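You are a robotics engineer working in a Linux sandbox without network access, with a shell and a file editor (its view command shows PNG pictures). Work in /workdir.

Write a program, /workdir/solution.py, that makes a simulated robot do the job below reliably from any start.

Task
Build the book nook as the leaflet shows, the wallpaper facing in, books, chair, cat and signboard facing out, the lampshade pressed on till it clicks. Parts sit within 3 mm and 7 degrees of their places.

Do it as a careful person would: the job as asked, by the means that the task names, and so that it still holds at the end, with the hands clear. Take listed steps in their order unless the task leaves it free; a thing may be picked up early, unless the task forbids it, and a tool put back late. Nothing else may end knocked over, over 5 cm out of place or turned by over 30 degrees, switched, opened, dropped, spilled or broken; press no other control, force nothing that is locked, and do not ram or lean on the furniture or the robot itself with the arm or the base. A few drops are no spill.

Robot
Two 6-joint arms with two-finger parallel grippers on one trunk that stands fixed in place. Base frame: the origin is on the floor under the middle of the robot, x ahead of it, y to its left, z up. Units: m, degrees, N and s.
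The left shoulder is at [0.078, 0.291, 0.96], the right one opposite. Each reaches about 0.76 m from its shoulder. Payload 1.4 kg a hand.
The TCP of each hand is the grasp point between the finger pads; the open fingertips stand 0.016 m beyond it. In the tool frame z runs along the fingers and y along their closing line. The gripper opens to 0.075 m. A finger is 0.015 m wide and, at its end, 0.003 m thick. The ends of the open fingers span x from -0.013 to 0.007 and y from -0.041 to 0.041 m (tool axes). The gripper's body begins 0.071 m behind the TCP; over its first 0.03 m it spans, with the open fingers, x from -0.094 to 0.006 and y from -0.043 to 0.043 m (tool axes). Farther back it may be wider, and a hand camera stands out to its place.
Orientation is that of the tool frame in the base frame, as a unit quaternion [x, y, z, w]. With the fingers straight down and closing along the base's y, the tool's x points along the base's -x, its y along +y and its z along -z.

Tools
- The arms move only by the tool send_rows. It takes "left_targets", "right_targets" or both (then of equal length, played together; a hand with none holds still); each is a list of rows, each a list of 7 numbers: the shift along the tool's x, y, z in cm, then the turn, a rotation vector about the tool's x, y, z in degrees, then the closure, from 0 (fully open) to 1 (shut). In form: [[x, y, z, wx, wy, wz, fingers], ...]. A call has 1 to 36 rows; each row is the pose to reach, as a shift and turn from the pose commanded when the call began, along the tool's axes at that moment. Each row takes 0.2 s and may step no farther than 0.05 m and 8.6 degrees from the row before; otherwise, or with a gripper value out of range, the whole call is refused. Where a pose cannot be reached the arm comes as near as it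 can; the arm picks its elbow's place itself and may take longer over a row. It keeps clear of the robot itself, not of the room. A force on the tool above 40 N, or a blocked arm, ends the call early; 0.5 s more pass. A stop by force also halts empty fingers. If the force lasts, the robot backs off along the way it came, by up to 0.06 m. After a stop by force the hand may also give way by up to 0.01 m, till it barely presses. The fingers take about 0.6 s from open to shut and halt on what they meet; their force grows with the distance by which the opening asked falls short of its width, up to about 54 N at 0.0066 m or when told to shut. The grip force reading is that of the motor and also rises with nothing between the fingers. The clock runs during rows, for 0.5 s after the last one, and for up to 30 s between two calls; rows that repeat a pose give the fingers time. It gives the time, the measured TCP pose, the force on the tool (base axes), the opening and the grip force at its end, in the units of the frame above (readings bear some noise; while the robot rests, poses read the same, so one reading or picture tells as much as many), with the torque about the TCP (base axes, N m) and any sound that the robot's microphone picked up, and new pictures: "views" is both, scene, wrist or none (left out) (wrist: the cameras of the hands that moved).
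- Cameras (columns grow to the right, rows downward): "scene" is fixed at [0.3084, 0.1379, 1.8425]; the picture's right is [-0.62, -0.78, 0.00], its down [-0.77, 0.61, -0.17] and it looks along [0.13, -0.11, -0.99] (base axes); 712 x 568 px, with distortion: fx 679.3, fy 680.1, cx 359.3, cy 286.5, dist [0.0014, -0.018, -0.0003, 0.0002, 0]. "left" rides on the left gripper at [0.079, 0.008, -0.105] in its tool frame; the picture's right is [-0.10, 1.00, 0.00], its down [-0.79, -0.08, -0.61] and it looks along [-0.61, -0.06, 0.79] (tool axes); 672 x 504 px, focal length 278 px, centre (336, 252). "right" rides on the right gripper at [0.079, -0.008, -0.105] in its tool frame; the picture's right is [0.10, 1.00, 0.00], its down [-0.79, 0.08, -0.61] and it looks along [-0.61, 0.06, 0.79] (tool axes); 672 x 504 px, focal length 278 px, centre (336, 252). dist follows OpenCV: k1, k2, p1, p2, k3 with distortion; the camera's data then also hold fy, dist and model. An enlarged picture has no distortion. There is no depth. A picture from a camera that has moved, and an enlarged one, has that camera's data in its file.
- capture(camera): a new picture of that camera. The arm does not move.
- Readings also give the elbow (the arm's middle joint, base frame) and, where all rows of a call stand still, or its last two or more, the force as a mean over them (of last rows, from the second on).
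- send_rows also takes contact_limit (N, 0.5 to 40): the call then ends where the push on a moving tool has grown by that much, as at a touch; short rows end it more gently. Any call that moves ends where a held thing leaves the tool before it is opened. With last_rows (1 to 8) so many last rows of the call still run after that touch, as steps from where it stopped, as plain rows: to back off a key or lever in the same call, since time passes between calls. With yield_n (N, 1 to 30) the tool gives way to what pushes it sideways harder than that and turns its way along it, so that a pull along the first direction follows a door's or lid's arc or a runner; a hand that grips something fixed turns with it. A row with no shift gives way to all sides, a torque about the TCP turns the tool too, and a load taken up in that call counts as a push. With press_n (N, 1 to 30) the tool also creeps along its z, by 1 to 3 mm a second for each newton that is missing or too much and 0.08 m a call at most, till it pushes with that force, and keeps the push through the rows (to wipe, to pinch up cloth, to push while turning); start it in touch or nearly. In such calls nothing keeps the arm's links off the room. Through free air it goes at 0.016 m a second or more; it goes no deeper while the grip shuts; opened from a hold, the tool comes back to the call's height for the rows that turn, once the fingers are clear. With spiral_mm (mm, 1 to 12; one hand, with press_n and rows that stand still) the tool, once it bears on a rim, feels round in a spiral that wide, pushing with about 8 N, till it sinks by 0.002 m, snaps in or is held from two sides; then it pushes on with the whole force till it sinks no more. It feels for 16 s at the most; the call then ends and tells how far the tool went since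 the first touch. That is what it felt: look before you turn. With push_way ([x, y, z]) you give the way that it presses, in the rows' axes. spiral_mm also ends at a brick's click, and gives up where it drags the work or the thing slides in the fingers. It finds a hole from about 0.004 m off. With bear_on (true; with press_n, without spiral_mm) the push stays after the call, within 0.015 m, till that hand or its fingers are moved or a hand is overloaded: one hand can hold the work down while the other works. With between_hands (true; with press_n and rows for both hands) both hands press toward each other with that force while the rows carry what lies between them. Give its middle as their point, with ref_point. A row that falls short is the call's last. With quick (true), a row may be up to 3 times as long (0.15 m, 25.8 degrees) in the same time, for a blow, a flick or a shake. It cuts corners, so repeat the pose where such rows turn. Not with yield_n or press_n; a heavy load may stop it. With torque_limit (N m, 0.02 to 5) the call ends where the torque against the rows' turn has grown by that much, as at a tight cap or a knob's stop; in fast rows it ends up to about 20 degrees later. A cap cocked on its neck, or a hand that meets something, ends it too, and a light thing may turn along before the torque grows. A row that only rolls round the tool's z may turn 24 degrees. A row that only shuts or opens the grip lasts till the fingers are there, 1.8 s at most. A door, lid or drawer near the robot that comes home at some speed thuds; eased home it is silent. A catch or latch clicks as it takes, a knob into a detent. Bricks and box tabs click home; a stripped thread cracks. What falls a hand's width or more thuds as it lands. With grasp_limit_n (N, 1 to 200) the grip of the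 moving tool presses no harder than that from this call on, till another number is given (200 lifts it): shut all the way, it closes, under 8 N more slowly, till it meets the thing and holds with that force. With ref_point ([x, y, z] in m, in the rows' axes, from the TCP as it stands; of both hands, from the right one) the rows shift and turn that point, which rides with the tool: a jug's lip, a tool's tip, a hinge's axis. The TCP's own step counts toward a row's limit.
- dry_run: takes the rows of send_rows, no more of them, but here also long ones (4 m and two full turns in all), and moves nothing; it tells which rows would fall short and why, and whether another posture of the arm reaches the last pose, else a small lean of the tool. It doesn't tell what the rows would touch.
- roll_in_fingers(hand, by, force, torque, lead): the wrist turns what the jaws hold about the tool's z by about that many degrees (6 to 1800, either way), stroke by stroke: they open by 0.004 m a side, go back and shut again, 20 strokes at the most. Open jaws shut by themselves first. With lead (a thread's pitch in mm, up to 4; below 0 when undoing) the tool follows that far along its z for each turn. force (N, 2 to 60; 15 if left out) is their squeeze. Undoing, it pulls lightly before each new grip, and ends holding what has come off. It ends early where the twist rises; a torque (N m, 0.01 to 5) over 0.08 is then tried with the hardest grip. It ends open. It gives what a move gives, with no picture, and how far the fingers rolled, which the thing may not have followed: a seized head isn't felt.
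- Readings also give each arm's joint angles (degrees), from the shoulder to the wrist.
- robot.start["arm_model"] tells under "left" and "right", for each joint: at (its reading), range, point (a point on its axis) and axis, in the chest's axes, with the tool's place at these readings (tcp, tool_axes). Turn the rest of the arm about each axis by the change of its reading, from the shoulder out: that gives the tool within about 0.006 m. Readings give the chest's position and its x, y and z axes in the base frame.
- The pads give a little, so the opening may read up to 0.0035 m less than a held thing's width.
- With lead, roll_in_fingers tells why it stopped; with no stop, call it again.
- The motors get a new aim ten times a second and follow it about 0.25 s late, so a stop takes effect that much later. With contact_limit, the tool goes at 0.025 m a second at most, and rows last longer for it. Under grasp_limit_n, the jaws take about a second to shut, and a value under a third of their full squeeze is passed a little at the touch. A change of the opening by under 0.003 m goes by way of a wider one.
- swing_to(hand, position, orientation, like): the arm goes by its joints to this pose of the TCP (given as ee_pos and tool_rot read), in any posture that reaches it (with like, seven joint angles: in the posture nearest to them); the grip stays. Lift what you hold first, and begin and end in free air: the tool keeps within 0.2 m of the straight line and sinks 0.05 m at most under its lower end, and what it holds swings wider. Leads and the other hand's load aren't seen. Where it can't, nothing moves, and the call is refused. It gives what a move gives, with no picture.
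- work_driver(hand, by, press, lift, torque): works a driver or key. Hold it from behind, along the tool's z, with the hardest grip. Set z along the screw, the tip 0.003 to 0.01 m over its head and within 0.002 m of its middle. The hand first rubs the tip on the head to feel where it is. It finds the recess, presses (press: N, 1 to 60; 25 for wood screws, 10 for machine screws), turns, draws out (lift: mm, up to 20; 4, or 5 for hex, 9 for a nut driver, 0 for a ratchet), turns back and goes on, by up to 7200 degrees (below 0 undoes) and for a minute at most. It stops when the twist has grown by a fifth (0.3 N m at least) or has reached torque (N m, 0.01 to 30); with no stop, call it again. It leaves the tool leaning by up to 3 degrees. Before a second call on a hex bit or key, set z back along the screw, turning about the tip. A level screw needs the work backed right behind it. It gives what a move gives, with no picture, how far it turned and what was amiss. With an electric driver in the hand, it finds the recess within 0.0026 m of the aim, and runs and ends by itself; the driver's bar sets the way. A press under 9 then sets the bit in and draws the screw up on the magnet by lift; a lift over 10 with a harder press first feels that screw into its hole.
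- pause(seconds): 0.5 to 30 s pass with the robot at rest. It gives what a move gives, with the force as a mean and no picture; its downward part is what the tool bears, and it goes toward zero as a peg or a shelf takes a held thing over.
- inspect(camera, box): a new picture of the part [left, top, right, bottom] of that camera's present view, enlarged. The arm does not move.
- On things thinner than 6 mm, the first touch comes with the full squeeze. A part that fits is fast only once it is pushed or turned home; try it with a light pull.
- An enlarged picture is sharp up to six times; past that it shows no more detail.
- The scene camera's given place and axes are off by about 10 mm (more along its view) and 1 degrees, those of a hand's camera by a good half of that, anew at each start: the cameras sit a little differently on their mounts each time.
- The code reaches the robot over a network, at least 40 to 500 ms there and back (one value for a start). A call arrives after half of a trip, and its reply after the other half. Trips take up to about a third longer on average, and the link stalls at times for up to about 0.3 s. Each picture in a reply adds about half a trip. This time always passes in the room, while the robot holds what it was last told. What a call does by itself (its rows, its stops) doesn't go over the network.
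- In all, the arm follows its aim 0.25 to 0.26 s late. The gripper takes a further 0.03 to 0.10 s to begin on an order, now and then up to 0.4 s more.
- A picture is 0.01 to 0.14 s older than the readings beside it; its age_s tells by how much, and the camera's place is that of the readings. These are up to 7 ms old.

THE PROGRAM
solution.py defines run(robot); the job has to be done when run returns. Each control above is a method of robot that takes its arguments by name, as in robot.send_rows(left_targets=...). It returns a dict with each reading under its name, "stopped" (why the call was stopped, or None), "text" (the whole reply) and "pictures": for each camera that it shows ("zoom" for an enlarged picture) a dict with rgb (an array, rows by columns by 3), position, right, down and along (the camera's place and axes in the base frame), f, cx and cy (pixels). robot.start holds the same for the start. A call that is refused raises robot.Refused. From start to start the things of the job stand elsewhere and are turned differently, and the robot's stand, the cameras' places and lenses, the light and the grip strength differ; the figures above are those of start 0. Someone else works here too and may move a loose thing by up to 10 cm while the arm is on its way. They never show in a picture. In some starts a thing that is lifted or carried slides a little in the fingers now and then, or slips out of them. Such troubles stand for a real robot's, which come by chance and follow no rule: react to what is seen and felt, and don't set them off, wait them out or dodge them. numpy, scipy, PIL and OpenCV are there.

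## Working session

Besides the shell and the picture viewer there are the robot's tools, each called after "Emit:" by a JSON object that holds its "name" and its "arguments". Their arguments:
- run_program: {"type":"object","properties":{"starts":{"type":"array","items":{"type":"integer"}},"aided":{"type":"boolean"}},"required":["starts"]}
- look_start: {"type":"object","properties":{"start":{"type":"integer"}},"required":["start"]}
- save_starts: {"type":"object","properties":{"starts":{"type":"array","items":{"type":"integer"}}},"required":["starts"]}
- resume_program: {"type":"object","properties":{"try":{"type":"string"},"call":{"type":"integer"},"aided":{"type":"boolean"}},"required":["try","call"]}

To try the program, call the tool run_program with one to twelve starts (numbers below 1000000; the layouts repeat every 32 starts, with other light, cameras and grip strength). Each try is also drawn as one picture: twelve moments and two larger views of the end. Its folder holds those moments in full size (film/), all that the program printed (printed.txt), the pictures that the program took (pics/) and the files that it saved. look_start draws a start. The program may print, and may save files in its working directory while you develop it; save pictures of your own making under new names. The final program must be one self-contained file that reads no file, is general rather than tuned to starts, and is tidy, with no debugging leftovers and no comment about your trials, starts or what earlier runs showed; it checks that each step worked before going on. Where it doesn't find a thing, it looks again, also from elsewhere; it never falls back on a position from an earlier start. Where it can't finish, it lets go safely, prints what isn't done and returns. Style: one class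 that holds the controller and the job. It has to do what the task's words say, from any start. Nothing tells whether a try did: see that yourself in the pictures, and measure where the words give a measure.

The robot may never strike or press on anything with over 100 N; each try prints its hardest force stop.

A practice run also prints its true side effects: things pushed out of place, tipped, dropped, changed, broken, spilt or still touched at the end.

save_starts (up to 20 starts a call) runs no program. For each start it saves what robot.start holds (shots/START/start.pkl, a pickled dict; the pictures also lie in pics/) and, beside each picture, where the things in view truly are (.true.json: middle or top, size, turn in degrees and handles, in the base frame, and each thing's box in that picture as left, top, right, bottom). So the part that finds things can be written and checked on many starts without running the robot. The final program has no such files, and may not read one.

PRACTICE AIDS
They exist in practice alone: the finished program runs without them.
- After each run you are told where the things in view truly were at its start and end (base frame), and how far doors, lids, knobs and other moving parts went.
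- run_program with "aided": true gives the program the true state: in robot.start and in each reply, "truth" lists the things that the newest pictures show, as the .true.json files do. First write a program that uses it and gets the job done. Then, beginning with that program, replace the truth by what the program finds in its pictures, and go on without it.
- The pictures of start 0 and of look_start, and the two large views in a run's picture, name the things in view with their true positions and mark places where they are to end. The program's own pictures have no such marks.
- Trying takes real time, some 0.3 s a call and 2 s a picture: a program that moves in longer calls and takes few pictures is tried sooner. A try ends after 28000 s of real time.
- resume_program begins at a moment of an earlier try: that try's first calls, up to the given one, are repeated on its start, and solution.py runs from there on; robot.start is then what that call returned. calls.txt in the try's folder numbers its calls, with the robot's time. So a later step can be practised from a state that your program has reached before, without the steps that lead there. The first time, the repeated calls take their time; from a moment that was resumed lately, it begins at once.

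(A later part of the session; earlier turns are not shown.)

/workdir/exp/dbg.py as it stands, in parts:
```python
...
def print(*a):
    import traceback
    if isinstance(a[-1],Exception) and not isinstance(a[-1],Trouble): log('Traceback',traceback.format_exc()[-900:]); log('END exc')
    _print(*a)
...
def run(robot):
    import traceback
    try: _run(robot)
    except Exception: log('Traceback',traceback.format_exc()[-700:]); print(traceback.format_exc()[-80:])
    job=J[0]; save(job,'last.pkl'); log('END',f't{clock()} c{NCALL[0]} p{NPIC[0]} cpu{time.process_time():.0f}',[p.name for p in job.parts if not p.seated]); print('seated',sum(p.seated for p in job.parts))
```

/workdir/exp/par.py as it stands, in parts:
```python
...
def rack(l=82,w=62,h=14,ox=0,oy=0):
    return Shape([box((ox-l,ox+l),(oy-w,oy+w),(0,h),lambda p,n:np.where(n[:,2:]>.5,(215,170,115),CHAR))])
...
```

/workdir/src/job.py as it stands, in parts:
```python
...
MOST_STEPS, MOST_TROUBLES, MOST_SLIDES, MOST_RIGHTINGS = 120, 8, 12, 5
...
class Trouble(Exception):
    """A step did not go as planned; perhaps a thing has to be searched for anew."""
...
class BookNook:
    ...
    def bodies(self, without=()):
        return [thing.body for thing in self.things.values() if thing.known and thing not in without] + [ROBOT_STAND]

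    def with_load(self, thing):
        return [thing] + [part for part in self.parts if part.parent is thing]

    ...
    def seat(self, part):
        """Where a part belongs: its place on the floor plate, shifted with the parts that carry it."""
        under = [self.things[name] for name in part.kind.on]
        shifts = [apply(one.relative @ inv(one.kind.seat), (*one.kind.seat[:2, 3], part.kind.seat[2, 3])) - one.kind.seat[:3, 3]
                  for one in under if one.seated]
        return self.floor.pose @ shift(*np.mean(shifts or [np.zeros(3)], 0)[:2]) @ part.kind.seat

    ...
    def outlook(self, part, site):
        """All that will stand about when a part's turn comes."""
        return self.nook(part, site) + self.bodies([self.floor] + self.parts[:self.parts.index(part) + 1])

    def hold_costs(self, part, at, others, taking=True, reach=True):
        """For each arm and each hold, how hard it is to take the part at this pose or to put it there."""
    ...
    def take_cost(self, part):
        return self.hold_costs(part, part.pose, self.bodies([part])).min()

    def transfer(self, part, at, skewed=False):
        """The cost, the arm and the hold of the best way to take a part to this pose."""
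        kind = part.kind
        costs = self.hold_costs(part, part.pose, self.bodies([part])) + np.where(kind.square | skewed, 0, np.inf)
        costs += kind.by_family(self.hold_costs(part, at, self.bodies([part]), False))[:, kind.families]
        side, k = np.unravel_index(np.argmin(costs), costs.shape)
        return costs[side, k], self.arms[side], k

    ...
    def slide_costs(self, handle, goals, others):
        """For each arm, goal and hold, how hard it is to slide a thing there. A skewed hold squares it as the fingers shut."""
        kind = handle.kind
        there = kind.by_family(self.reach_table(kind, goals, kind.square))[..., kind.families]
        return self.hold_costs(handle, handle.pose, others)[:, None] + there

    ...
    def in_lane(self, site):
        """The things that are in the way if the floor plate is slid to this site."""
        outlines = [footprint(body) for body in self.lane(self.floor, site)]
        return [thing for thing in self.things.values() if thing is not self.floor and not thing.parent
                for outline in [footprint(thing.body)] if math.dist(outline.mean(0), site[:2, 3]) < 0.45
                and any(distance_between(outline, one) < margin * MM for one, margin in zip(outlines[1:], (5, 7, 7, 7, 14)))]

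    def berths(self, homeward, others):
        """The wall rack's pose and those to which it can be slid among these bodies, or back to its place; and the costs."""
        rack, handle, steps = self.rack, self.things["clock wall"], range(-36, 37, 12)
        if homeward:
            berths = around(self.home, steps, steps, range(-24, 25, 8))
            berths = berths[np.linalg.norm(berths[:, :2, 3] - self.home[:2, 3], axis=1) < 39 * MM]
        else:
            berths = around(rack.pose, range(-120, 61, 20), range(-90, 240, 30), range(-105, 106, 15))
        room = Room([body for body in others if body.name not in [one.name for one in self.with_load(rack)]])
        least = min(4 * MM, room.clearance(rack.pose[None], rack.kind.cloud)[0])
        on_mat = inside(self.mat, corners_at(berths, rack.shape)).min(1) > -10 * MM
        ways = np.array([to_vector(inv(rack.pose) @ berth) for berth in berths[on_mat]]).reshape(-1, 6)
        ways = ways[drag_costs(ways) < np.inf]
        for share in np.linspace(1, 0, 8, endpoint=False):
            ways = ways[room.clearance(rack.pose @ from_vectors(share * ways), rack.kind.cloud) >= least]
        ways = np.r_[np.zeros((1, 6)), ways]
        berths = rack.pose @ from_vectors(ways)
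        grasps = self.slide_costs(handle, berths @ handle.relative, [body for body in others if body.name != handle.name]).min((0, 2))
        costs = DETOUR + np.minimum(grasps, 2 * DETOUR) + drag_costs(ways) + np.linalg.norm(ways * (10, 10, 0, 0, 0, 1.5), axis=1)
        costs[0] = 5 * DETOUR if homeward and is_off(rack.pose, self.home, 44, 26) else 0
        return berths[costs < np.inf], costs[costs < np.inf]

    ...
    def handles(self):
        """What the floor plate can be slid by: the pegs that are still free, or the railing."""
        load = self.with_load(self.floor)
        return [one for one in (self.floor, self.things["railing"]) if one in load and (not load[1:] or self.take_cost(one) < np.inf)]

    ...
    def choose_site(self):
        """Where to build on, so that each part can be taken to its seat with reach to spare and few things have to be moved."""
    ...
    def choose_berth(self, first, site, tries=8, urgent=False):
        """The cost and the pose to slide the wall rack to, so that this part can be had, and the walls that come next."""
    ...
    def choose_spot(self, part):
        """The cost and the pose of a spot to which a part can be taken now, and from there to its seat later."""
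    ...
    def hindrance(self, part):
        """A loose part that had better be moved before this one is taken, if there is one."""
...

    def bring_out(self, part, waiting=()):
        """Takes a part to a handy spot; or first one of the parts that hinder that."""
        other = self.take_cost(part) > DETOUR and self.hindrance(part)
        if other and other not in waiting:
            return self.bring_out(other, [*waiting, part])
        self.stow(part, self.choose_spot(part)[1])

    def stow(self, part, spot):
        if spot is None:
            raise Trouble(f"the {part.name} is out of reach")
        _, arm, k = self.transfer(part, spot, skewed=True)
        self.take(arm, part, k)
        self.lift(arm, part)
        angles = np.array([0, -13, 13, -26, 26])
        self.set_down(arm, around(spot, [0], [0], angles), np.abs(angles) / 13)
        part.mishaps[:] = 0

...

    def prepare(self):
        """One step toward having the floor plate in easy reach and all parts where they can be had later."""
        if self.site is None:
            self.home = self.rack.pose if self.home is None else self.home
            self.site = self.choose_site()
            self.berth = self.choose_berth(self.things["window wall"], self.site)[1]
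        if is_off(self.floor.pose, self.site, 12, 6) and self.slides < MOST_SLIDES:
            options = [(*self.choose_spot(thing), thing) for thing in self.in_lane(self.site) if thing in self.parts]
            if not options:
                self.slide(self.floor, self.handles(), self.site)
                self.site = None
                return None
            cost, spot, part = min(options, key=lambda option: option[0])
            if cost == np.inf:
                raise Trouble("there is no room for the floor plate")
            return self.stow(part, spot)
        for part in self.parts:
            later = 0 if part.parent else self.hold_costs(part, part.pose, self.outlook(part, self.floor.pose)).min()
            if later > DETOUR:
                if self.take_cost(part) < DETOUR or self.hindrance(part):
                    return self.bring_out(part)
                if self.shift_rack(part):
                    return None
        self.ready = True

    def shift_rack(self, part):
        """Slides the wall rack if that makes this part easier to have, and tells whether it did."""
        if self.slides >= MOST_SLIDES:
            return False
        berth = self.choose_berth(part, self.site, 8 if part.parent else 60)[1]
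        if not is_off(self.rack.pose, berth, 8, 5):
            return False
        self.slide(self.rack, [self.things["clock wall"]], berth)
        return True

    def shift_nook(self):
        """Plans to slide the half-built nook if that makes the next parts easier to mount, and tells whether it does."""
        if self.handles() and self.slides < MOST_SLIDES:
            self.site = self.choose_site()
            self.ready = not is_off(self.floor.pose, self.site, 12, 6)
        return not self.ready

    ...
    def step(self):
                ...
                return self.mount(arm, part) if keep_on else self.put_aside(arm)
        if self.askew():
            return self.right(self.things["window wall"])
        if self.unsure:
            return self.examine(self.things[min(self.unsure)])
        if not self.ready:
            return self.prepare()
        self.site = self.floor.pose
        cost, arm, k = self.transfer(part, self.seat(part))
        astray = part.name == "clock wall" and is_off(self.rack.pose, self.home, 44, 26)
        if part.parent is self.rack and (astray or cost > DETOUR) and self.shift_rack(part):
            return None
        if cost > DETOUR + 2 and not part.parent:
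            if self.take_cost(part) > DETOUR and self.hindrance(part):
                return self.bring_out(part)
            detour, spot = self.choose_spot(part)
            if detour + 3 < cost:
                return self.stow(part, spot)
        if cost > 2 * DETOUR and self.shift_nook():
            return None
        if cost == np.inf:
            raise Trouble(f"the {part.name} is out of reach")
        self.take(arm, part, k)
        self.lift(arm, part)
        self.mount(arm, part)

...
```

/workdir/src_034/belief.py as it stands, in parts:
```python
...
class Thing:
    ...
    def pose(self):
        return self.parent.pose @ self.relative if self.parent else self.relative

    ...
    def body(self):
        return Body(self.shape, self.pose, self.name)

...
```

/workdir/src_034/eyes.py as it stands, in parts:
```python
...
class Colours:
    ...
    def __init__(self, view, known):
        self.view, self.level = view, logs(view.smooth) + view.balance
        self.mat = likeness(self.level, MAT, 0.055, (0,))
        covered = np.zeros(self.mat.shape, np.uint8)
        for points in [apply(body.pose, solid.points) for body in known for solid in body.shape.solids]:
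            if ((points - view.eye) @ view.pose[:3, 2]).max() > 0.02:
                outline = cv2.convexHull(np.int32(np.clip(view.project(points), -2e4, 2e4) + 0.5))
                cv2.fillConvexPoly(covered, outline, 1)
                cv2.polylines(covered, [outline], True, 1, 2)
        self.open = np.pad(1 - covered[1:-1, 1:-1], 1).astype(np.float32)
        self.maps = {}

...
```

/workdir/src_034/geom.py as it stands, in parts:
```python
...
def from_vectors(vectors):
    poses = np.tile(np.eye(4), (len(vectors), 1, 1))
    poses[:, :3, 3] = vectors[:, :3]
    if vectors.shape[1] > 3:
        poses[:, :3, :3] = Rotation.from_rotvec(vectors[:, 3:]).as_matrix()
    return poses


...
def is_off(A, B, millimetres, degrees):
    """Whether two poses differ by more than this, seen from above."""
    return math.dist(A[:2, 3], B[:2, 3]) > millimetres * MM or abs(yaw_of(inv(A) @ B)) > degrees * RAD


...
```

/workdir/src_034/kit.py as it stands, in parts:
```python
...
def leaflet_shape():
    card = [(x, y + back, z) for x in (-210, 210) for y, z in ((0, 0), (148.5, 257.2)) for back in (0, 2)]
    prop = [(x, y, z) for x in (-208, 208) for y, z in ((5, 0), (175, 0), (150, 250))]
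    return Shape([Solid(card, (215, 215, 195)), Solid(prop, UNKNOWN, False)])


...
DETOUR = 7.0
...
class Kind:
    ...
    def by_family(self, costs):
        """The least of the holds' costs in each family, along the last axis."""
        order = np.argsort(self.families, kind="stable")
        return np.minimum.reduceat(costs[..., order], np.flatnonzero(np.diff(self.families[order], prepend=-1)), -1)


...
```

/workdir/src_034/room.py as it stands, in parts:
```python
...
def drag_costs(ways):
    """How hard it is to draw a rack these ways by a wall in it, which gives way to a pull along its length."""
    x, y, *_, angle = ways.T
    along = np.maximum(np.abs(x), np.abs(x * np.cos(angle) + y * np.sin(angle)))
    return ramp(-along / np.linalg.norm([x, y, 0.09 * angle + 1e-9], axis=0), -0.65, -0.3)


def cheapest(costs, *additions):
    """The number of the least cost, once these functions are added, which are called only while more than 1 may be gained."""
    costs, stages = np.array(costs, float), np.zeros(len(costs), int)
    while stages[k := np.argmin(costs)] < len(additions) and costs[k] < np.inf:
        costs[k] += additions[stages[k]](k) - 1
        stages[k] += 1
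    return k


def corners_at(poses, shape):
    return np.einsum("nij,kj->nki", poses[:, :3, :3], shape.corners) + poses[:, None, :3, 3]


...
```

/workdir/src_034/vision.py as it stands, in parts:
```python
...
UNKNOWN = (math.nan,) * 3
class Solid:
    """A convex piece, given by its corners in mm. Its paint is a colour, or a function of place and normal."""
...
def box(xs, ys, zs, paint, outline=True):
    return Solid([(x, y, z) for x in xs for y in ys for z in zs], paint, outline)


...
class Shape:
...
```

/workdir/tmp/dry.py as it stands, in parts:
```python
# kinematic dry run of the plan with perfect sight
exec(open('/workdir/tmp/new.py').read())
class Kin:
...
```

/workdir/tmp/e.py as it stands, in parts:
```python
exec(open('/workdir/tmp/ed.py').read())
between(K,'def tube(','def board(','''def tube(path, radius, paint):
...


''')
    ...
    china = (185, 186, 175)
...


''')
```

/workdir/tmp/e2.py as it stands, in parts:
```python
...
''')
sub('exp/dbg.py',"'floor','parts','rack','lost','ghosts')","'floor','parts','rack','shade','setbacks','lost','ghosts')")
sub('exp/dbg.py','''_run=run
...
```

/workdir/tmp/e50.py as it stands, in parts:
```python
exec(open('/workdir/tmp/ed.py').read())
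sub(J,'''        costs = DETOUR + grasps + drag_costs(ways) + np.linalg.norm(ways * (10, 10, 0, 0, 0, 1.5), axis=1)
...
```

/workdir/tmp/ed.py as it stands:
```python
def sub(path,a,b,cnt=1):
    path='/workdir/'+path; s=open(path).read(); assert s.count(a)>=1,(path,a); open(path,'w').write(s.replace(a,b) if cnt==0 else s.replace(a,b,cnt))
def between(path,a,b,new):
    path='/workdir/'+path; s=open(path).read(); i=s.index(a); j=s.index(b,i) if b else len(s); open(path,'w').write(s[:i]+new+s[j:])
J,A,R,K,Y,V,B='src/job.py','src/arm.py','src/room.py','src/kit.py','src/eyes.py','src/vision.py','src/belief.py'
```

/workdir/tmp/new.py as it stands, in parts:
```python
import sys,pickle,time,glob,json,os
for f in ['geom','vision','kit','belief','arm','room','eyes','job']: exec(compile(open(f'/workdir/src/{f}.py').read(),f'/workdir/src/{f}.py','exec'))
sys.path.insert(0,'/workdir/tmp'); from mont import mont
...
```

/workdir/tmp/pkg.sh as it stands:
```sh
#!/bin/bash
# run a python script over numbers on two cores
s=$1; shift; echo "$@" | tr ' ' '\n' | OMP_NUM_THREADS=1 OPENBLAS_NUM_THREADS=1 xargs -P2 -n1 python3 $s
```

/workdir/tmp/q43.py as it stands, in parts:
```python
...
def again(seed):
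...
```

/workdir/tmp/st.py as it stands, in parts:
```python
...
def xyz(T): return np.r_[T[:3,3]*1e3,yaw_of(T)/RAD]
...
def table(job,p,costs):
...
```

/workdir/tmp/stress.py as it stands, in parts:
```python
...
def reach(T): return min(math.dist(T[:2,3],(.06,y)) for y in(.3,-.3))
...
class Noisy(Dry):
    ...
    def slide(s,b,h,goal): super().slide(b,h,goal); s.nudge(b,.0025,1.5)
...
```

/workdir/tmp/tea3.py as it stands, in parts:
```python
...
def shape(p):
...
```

View /workdir/tmp/a.png

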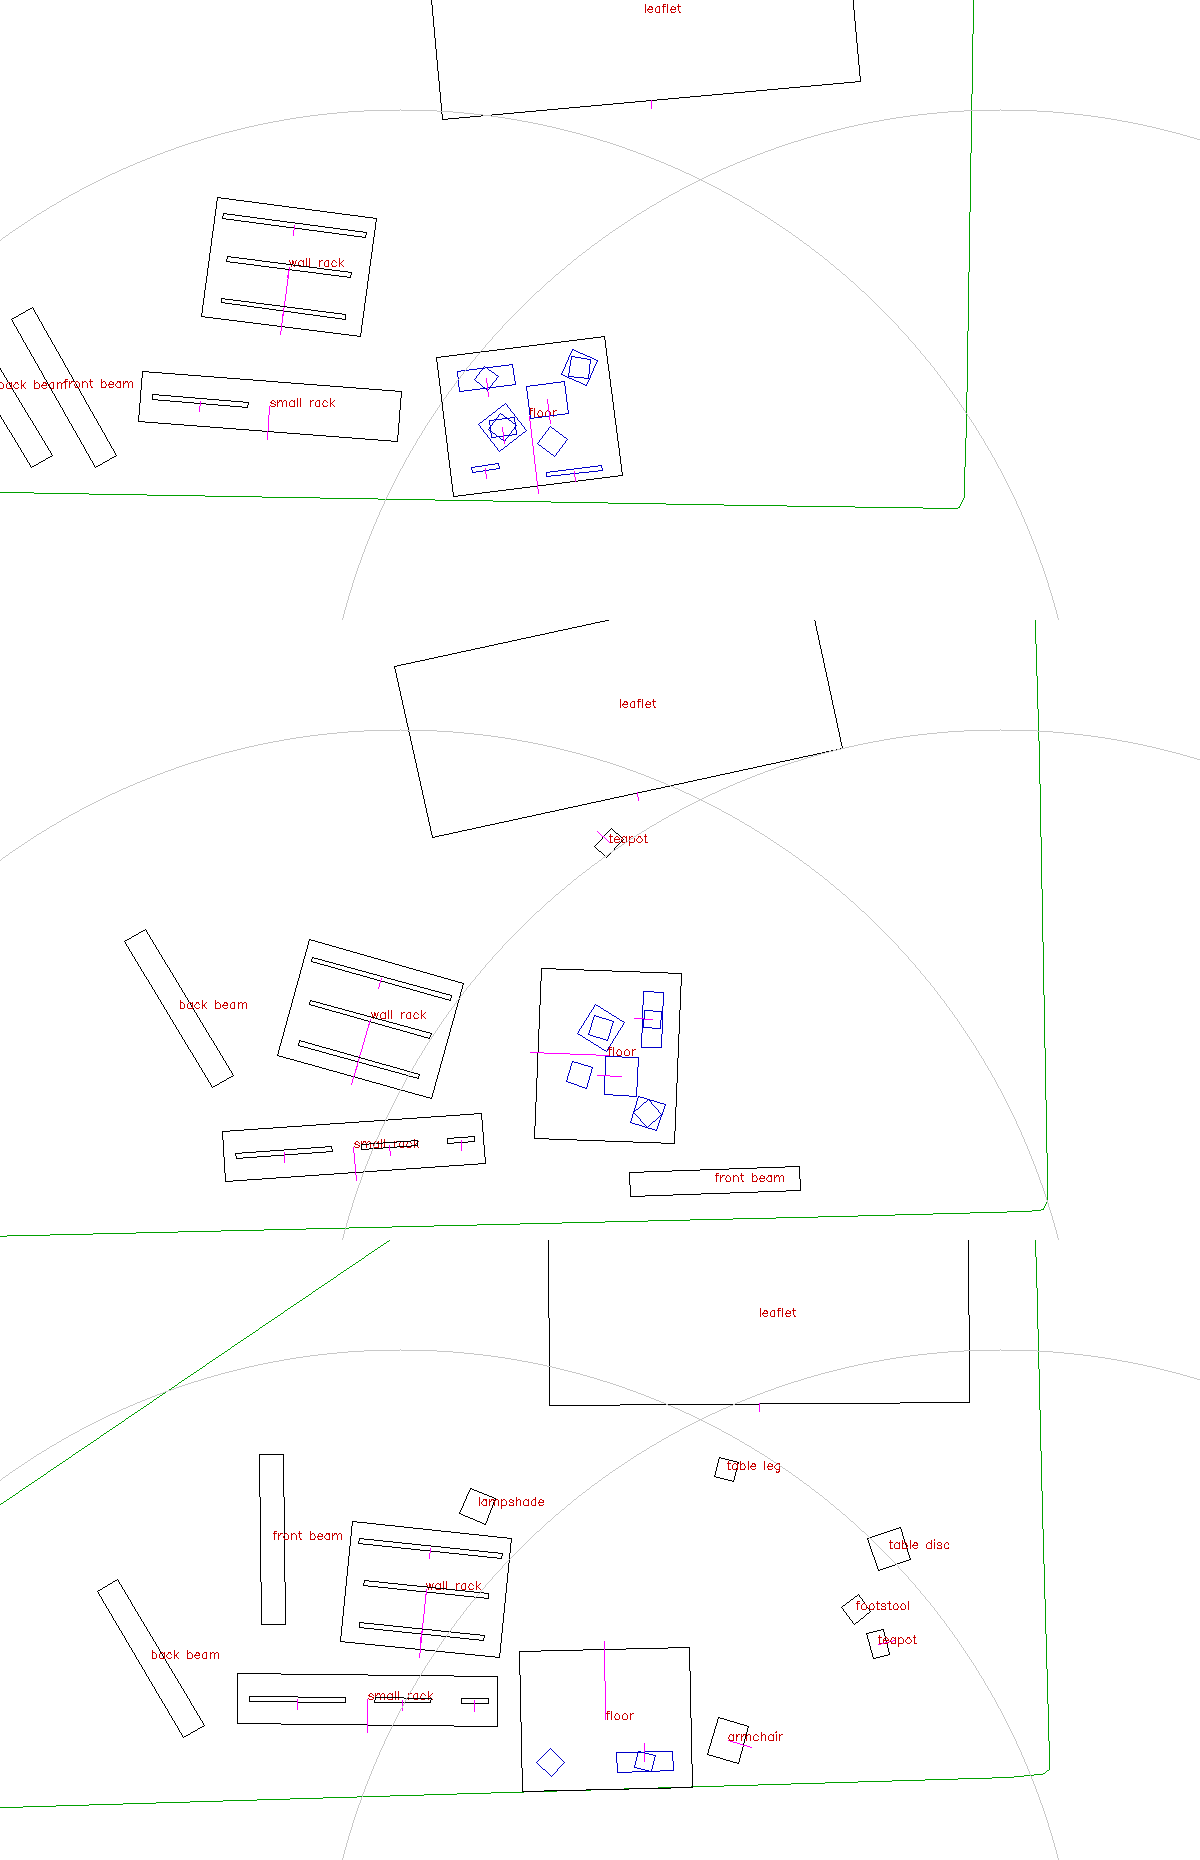

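```bash
cd /workdir; cat > tmp/e51.py <<'E'
exec(open('/workdir/tmp/ed.py').read())
between(J,'''        grasps = self.slide_costs(handle, berths @ handle.relative''','''        costs[0] = 5 * DETOUR''','''        whole, partly = (self.slide_costs(handle, rack.pose @ from_vectors(share * ways) @ handle.relative,
                                          [body for body in others if body.name != handle.name]).min((0, 2)) for share in (1, 0.6))
        costs = DETOUR + np.minimum(whole, partly + DETOUR) + drag_costs(ways) + np.linalg.norm(ways * (10, 10, 0, 0, 0, 1.5), axis=1)
''')
between(J,'    def bring_out(','    def stow(','''    def bring_out(self, part, limit=np.inf, waiting=()):
        """Takes a part to a handy spot if that costs less than this, or else a part that hinders it; tells whether it did."""
        other = self.take_cost(part) > DETOUR and self.hindrance(part)
        if other and other not in waiting and self.bring_out(other, waiting=[*waiting, part]):
            return True
        cost, spot = self.choose_spot(part)
        if cost < limit:
            self.stow(part, spot)
        return cost < limit

''')
sub(J,'''        if spot is None:
            raise Trouble(f"the {part.name} is out of reach")
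        _, arm, k = self.transfer(part, spot, skewed=True)''','''        _, arm, k = self.transfer(part, spot, self.bodies([part]), skewed=True)''')
between(J,'    def transfer(','        side, k = np.unravel','''    def transfer(self, part, at, others, skewed=False):
        """The cost, the arm and the hold of the best way to take a part to this pose."""
        kind = part.kind
        costs = self.hold_costs(part, part.pose, others) + np.where(kind.square | skewed, 0, np.inf)
        costs += kind.by_family(self.hold_costs(part, at, others, False))[:, kind.families]
''')
between(J,'    def prepare(self):','    def shift_nook(','''    def prepare(self):
        """One step toward having the floor plate in easy reach."""
        if self.site is None:
            self.home = self.rack.pose if self.home is None else self.home
            self.site = self.choose_site()
            self.berth = self.choose_berth(self.with_load(self.rack)[1], self.site)[1] if self.with_load(self.rack)[1:] else self.home
        self.ready = not is_off(self.floor.pose, self.site, 12, 6) or self.slides >= MOST_SLIDES
        if self.ready:
            return
        options = [(*self.choose_spot(thing), thing) for thing in self.in_lane(self.site) if thing in self.parts]
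        cost, spot, part = min(options, key=lambda option: option[0], default=(0, None, None))
        if not part:
            self.slide(self.floor, self.handles(), self.site)
            self.site = None
        elif cost < np.inf:
            self.stow(part, spot)
        elif not self.bring_out(part):
            raise Trouble("there is no room for the floor plate")

    def provide(self, part, urgent):
        """Moves a loose part or what hinders it, if it would be hard to mount when its turn comes; tells whether it did."""
        later = self.outlook(part, self.site)
        cost = self.transfer(part, self.site @ part.kind.seat, later)[0]
        if cost < DETOUR + 2:
            return False
        take_now, take_later = self.take_cost(part), self.hold_costs(part, part.pose, later).min()
        if not urgent and take_later < min(take_now + 1.5, DETOUR):
            return False
        return self.bring_out(part, cost - 3) or take_later > DETOUR and self.shift_rack(part)

    def shift_rack(self, part):
        """Slides the wall rack if that makes this part easier to have, and tells whether it did."""
        if self.slides >= MOST_SLIDES or not self.with_load(self.rack)[1:]:
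            return False
        berth = self.choose_berth(part, self.site, 8 if part.parent else 60)[1]
        if not is_off(self.rack.pose, berth, 8, 5):
            return False
        self.slide(self.rack, [self.things["clock wall"]], berth)
        return True

''')
between(J,'''        cost, arm, k = self.transfer(part, self.seat(part))''','''        if cost > 2 * DETOUR and self.shift_nook''','''        if any(self.provide(one, one is part) for one in self.parts if not one.parent):
            return None
        cost, arm, k = self.transfer(part, self.seat(part), self.bodies([part]))
        astray = part.name == "clock wall" and is_off(self.rack.pose, self.home, 44, 26)
        if part.parent is self.rack and (astray or cost > DETOUR) and self.shift_rack(part):
            return None
''')
between(R,'def cheapest(','def corners_at','''def cheapest(costs, *additions):
    """The number of the least cost, once these functions are added, which are called only while more than 1 may be gained."""
    costs, stages = np.array(costs, float), np.zeros(len(costs), int)
    while stages[k := np.argmin(costs)] < len(additions) and costs[k] < np.inf:
        costs[k] += additions[stages[k]](k) - 1
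        stages[k] += 1
        if np.count_nonzero(stages > 1) > 40:
            costs[stages <= 1] = np.inf
    return k


''')
E
python3 tmp/e51.py; cat > tmp/q44.py <<'E'
IMP=1; exec(open('/workdir/tmp/q43.py').read())
job=again(12); p=job.things['teapot']; print(xyz(p.pose))
table(job,p,job.hold_costs(p,p.pose,[])); print('without leaflet'); table(job,p,job.hold_costs(p,p.pose,job.bodies([p,job.things['leaflet']])))
E
FAST=1 python3 tmp/q44.py; FAST=1 timeout 400 tmp/pkg.sh tmp/stress.py 6 9 12 23 24 2
```

```text
[627.39  90.89 740.   137.55]
    L 0.0 150 0 [inf inf inf inf inf inf inf inf inf 2.  1.7 3.5 inf]
    L 0.0 165 0 [inf inf inf inf inf inf inf inf 0.9 1.  1.3 3.4 inf]
    L 0.0 180 0 [inf inf inf inf inf inf inf 1.4 0.7 0.9 1.2 3.3 inf]
    L 0.0 195 0 [inf inf inf inf inf inf inf 0.8 0.6 0.8 1.1 3.2 inf]
    L 0.0 210 0 [inf inf inf inf inf inf inf 0.8 0.6 0.8 1.1 3.2 inf]
    L 0.0 225 0 [inf inf inf inf inf inf inf 1.5 0.7 0.9 1.2 3.3 inf]
    L 0.0 210 30 [inf inf inf inf inf inf inf inf 4.7 4.8 5.1 7.1 inf]
    L 0.0 210 45 [inf inf inf inf inf inf inf inf inf 7.8 7.4 9.2 inf]
    R 0.0 210 30 [inf inf inf inf inf inf inf inf inf inf inf 8.7 inf]
    R 0.0 210 45 [inf inf inf inf inf inf inf inf inf inf inf 9.6 inf]
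without leaflet
    L 0.0 150 0 [inf inf inf inf inf inf inf inf inf 2.  1.7 3.5 inf]
    L 0.0 165 0 [inf inf inf inf inf inf inf inf 0.9 1.  1.3 3.4 inf]
    L 0.0 180 0 [inf inf inf inf inf inf inf 1.4 0.7 1.  1.2 3.3 inf]
    L 0.0 195 0 [inf inf inf inf inf inf inf 0.8 0.6 1.7 inf inf inf]
    L 0.0 210 0 [inf inf inf inf inf inf inf 0.8 1.4 3.8 inf inf inf]
    L 0.0 225 0 [inf inf inf inf inf inf inf 4.4 3.6 3.9 inf inf inf]
    L 0.0 210 45 [inf inf inf inf inf inf inf inf inf 8.7 inf inf inf]
S6 38 ok [] steps 29 sim 543s cpu 22s -84 -97 stows 3 slides flo clo clo clo  | MOVED lampshade | MOVED armchair
S9 41 ok [] steps 26 sim 512s cpu 23s 2 -96 stows 2 slides flo clo clo  | green sh l l53 c4.8+0.4+0.0 | MOVED lampshade
S12 12 FAIL ['the teapot is out of reach'] steps 19 sim 274s cpu 25s -91 -106 stows 2 slides flo  | MOVED blue shelf | MOVED footstool
S23 33 ok [] steps 35 sim 586s cpu 38s 103 -90 stows 3 slides flo clo rai rai clo rai MID | MOVED front beam | MOVED table disc | cat r l38 c4.6+0.2+1.2 | clock wa l l38 c9.9 sk13
S2 34 ok [] steps 31 sim 553s cpu 23s -87 -78 stows 4 slides flo clo clo clo clo  | red shel r l53 c4.6+0.3+0.1 | MOVED green shelf | MOVED table disc | clock wa l l30 c11.1 sk-26
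S24 34 ok [] steps 33 sim 610s cpu 53s -76 -93 stows 4 slides flo clo rai rai clo MID | clock wa l l43 c10.4 sk-13 | MOVED green shelf | MOVED green shelf
```

```bash
cd /workdir; sed -n 1,125p src/vision.py
```

```text
# ---------------------------------------------------------------- solids and pictures

UNKNOWN = (math.nan,) * 3


class Solid:
    """A convex piece, given by its corners in mm. Its paint is a colour, or a function of place and normal."""

    def __init__(self, corners, paint, outline=True):
        points = np.array(corners, float) * MM
        hull = ConvexHull(points)
        self.points, self.paint = points[hull.vertices], paint
        self.planes = hull.equations[np.unique(np.round(hull.equations, 5) + 0.0, axis=0, return_index=True)[1]]
        self.centre = (points.min(0) + points.max(0)) / 2
        self.radius = np.linalg.norm(points - self.centre, axis=1).max()
        edges = []
        for face, (tri, others) in enumerate(zip(hull.simplices, hull.neighbors)):
            for k, other in enumerate(others):
                n, m = hull.equations[face, :3], hull.equations[other, :3]
                if outline and other > face and n @ m < 0.9999:
                    edges.append([points[tri[k - 1]], points[tri[k - 2]], n, m])
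        self.edges = np.array(edges).reshape(-1, 4, 3)

    def colours(self, points, normals):
        return self.paint(points / MM, normals) if callable(self.paint) else self.paint


def box(xs, ys, zs, paint, outline=True):
    return Solid([(x, y, z) for x in xs for y in ys for z in zs], paint, outline)


def lathe(profile, paint, at=(0, 0), sides=24, outline=True):
    """A convex solid of revolution through the (radius, height) pairs."""
    a = np.arange(sides) * 2 * math.pi / sides
    grow = 2 / (1 + math.cos(math.pi / sides))
    return Solid([(at[0] + grow * r * c, at[1] + grow * r * s, z)
                  for r, z in profile for c, s in zip(np.cos(a), np.sin(a))], paint, outline)


def rectangle(x, y, width, height):
    return np.array([(-1, -1), (1, -1), (1, 1), (-1, 1), (-1, -1)]) * (width / 2, height / 2) + (x, y)


def ellipse(x, y, a, b):
    t = np.linspace(0, 2 * math.pi, 65)
    return np.c_[x + a * np.cos(t), y + b * np.sin(t)]


def marks(lines, axis, level, side):
    """Lines drawn on the face at this level of an axis, which looks to this side, as edges."""
    normal = side * np.eye(3)[axis]
    lines = [np.insert(np.array(line, float), axis, level, axis=1) * MM for line in lines]
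    return np.array([[a, b, normal, normal] for line in lines for a, b in zip(line, line[1:])])


class Shape:
    def __init__(self, solids, *drawn):
        self.solids = solids
        self.edges = np.concatenate([s.edges for s in solids] + list(drawn))
        bend = (self.edges[:, 2] * self.edges[:, 3]).sum(1)
        self.crease = (bend < 0.85) | (bend > 0.99999)
        self.points = np.concatenate([s.points for s in solids])
        self.low, self.high = self.points.min(0), self.points.max(0)
        self.corners = np.array([(x, y, z) for x in (self.low[0], self.high[0]) for y in (self.low[1], self.high[1])
                                 for z in (self.low[2], self.high[2])])
        self.centres = np.array([s.centre for s in solids])
        self.radii = np.array([s.radius for s in solids])


def shape_cloud(shape):
    """Points along the edges of a shape, some 5 mm apart."""
    ends = np.concatenate([solid.edges[:, :2] for solid in shape.solids])
    points = np.concatenate([np.linspace(a, b, int(np.linalg.norm(b - a) / (5 * MM)) + 2) for a, b in ends] + [shape.points])
    return points[np.unique(np.round(points / (4 * MM)), axis=0, return_index=True)[1]]


class Body:
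    def __init__(self, shape, at, name=""):
        self.shape, self.pose, self.name = shape, at, name


def cast(eye, rays, bodies, shrink=0.0):
    """Distance, colour and normal of what each ray meets first."""
    depth = np.full(len(rays), np.inf)
    colour, normal = np.full((len(rays), 3), np.nan), np.zeros((len(rays), 3))
    for body in bodies:
        R = body.pose[:3, :3]
        origin, ways = (eye - body.pose[:3, 3]) @ R, rays @ R
        to = body.shape.centres - origin
        near = (to ** 2).sum(1)[:, None] - (to @ ways.T) ** 2 < body.shape.radii[:, None] ** 2
        for k in np.flatnonzero(near.any(1)):
            solid, i = body.shape.solids[k], np.flatnonzero(near[k])
            slope = ways[i] @ solid.planes[:, :3].T
            t = -(solid.planes[:, :3] @ origin + solid.planes[:, 3] + shrink) / np.where(slope == 0, 1e-12, slope)
            entries = np.where(slope < 0, t, -np.inf)
            face, enter = entries.argmax(1), entries.max(1)
            hit = (enter > 0) & (enter < np.where(slope >= 0, t, np.inf).min(1)) & (enter < depth[i])
            if hit.any():
                i, n = i[hit], solid.planes[face[hit], :3]
                depth[i], normal[i] = enter[hit], n @ R.T
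                colour[i] = solid.colours(origin + ways[i] * enter[hit, None], n)
    return depth, colour, normal


def logs(rgb):
    return np.log(np.asarray(rgb, np.float32) + 8)


def chroma(log_rgb):
    return log_rgb[..., ::2] - log_rgb[..., 1:2]


class View:
    """A picture and the pose of its camera (x right, y down, z along the view)."""

    def __init__(self, picture, at=None, balance=(0, 0, 0)):
        self.rgb = picture["rgb"]
        axes = np.array([picture["right"], picture["down"], picture["along"]]).T
        self.given = pose(Rotation.from_matrix(axes).as_matrix(), picture["position"])
        self.pose = self.given if at is None else at
        self.f = np.array([picture["f"], picture.get("fy", picture["f"])])
        self.centre = np.array([picture["cx"], picture["cy"]]) - 0.5
        self.size = np.array(self.rgb.shape[1::-1])
```

```bash
cd /workdir; cat > tmp/e52.py <<'E'
exec(open('/workdir/tmp/ed.py').read())
sub(V,'''    def __init__(self, solids, *drawn):
        self.solids = solids
''','''    """Solids and the lines drawn on them. The bulk is what the hands keep clear of."""

    def __init__(self, solids, *drawn, bulk=None):
        self.solids, self.bulk = solids, bulk or solids
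''')
sub(R,'for solid in body.shape.solids]','for solid in body.shape.bulk]')
sub(K,'''    return Shape([Solid(card, (215, 215, 195)), Solid(prop, UNKNOWN, False)])''','''    steps = [box((-210, 210), (y, 175), (0, min(1.75 * y + 35, 258)), UNKNOWN) for y in range(0, 150, 15)]
    return Shape([Solid(card, (215, 215, 195)), Solid(prop, UNKNOWN, False)], bulk=steps)''')
sub('exp/dbg.py',"cpu{time.process_time():.0f}',[p.name","cpu{time.process_time():.0f} rss{__import__(\"resource\").getrusage(0).ru_maxrss//1024}',[p.name")
E
python3 tmp/e52.py; FAST=1 timeout 400 tmp/pkg.sh tmp/stress.py 12;  time tmp/pkg.sh tmp/dry.py 14 15 16 17 18 19 20 21 2>&1 | cut -c1-420; cat mk.sh
```

```text
S12 12 ok [] steps 25 sim 504s cpu 26s -91 -106 stows 2 slides flo  | MOVED blue shelf | MOVED footstool
14 ok sim 650s pics 151 cpu 22s 
    front be l l15 c0.2 STOW[0.55 0.4 ] | back bea l l8 c0.2 STOW[0.52 0.46] | floor l l22 c0.4 SLIDE[0.51 0.04]92>[0.39 0.04]80  | armchair l l43 c1.8 STOW[0.49 0.55] | window w l l30 c1.4+0.3+0.0 | picture  l l15 c0.3+0.2+0.0 | clock wa l l0 c0.4+0.1+0.0 | back bea l l8 c0.1+0.2+1.1 | front be l l15 c0.1+0.2+0.0
15 ok sim 670s pics 157 cpu 25s 
    front be l l8 c0.2 STOW[0.43 0.55] | back bea r l15 c0.2 STOW[ 0.58 -0.29] | floor l l15 c0.4 SLIDE[0.52 0.08]101>[0.37 0.02]89  | armchair r l38 c0.7 STOW[ 0.43 -0.32] | clock wa l l8 c0.3 SLIDE[0.55 0.29]-96>[0.51 0.29]-126  | window w l l15 c0.2+0.2+0.0 | picture  l l22 c0.3+0.3+0.0 | clock wa l l8 c0.2 SLIDE[0.51 0.29]-126>[0.51 0.29]-104  | clock wa l l8 c0.3+0.1+0.0 | back bea r l15 c0.0+0.1+1.1 | front be 
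16 ok sim 633s pics 146 cpu 23s 
    front be r l8 c0.2 STOW[ 0.52 -0.38] | back bea l l15 c0.2 STOW[0.55 0.46] | floor l l30 c0.7 SLIDE[0.54 0.04]-94>[0.41 0.04]26  | window w l l22 c3.4+0.2+0.0 | picture  l l8 c0.3+0.1+0.0 | clock wa l l22 c0.4+0.2+0.0 | back bea l l15 c0.1+0.2+1.1 | front be r l15 c0.0+0.1+0.0
17 ok sim 656s pics 157 cpu 24s 
    front be l l15 c0.2 STOW[0.55 0.4 ] | back bea l l8 c0.2 STOW[0.43 0.52] | floor l l30 c0.5 SLIDE[0.58 0.02]-95>[ 0.41 -0.01]-83  | armchair r l30 c0.6 STOW[ 0.52 -0.26] | clock wa l l15 c0.2 SLIDE[0.57 0.24]-128>[0.51 0.24]-83  | window w l l38 c1.1+0.3+0.1 | picture  l l8 c0.2+0.1+0.0 | clock wa l l8 c0.2 SLIDE[0.51 0.24]-83>[0.54 0.24]-104  | clock wa l l43 c1.3+0.6+0.0 | back bea l l22 c0.1+0.2+1.1 | front be
18 ok sim 666s pics 152 cpu 23s 
    front be l l8 c0.2 STOW[0.46 0.58] | back bea l l15 c0.2 STOW[0.55 0.49] | floor l l15 c0.3 SLIDE[0.56 0.1 ]-95>[0.43 0.07]-83  | clock wa l l15 c0.5 SLIDE[0.56 0.3 ]-92>[0.58 0.3 ]-32  | window w l l30 c0.4+0.5+0.0 | picture  l l22 c0.2+0.1+0.0 | clock wa l l15 c0.2 SLIDE[0.58 0.3 ]-32>[0.55 0.31]-92  | clock wa l l30 c0.7+0.3+0.0 | back bea l l15 c0.3+0.2+1.1 | front be l l8 c0.0+0.1+0.0
19 ok sim 641s pics 151 cpu 27s 
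    front be l l8 c0.2 STOW[0.4  0.64] | back bea l l15 c0.3 STOW[0.52 0.52] | armchair l l22 c0.3 STOW[ 0.31 -0.14] | floor l l22 c0.4 SLIDE[0.56 0.22]-1>[0.37 0.17]-91  | window w l l0 c2.2+0.6+0.0 | picture  l l8 c0.4+0.0+0.0 | clock wa l l8 c0.2+0.2+0.0 | back bea l l15 c0.1+0.3+1.1 | front be l l8 c0.1+0.2+0.0
20 ok sim 690s pics 157 cpu 27s 
    front be l l8 c0.2 STOW[0.52 0.46] | back bea l l8 c0.2 STOW[0.31 0.28] | floor l l8 c0.3 SLIDE[0.51 0.08]-80>[0.37 0.07]-80  | armchair r l43 c0.9 STOW[ 0.55 -0.05] | clock wa l l8 c0.2 SLIDE[0.55 0.3 ]-127>[0.49 0.3 ]-82  | window w l l15 c0.3+0.2+0.0 | picture  l l8 c0.3+0.1+0.0 | clock wa l l8 c0.3 SLIDE[0.49 0.3 ]-82>[0.51 0.3 ]-103  | clock wa l l15 c0.3+0.3+0.0 | back bea l l8 c0.3+0.1+1.1 | front be l l8 
21 ok sim 661s pics 152 cpu 28s 
    back bea l l8 c0.2 STOW[0.52 0.46] | floor r l22 c0.3 SLIDE[0.45 0.08]-89>[0.39 0.1 ]-77  | armchair r l15 c0.6 STOW[ 0.55 -0.29] | clock wa l l8 c0.3 SLIDE[0.52 0.29]-101>[0.52 0.29]-56  | window w l l22 c0.3+0.3+0.0 | picture  l l8 c0.2+0.1+0.0 | clock wa l l8 c0.2 SLIDE[0.52 0.29]-56>[0.52 0.3 ]-77  | clock wa l l15 c0.4+0.2+0.0 | back bea l l8 c0.1+0.2+1.1 | front be l l8 c0.2+0.1+0.0
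#!/bin/bash
cat src/geom.py src/vision.py src/kit.py src/belief.py src/arm.py $(ls src/room.py src/eyes.py src/plan.py src/job.py 2>/dev/null) $(for e in "$@"; do echo exp/$e.py; done) > solution.py; python3 -m py_compile solution.py; date
real	1m44.831s
user	3m15.131s
sys	0m5.921s
```

```bash
cd /workdir; ./mk.sh dbg; rm -rf src_035; cp -r src src_035; sed 's#/workdir/src/#/workdir/src_035/#g' tmp/new.py > tmp/new035.py; sed 's#tmp/new.py#tmp/new035.py#' tmp/dry.py > tmp/dry035.py; sed 's#tmp/dry.py#tmp/dry035.py#' tmp/stress.py > tmp/stress035.py; (FAST=1 nohup nice -n 19 tmp/pkg.sh tmp/stress035.py $(seq 44 219) > tmp/stress2.txt 2>&1 &); sleep 1
```

```text
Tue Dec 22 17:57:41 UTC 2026
```

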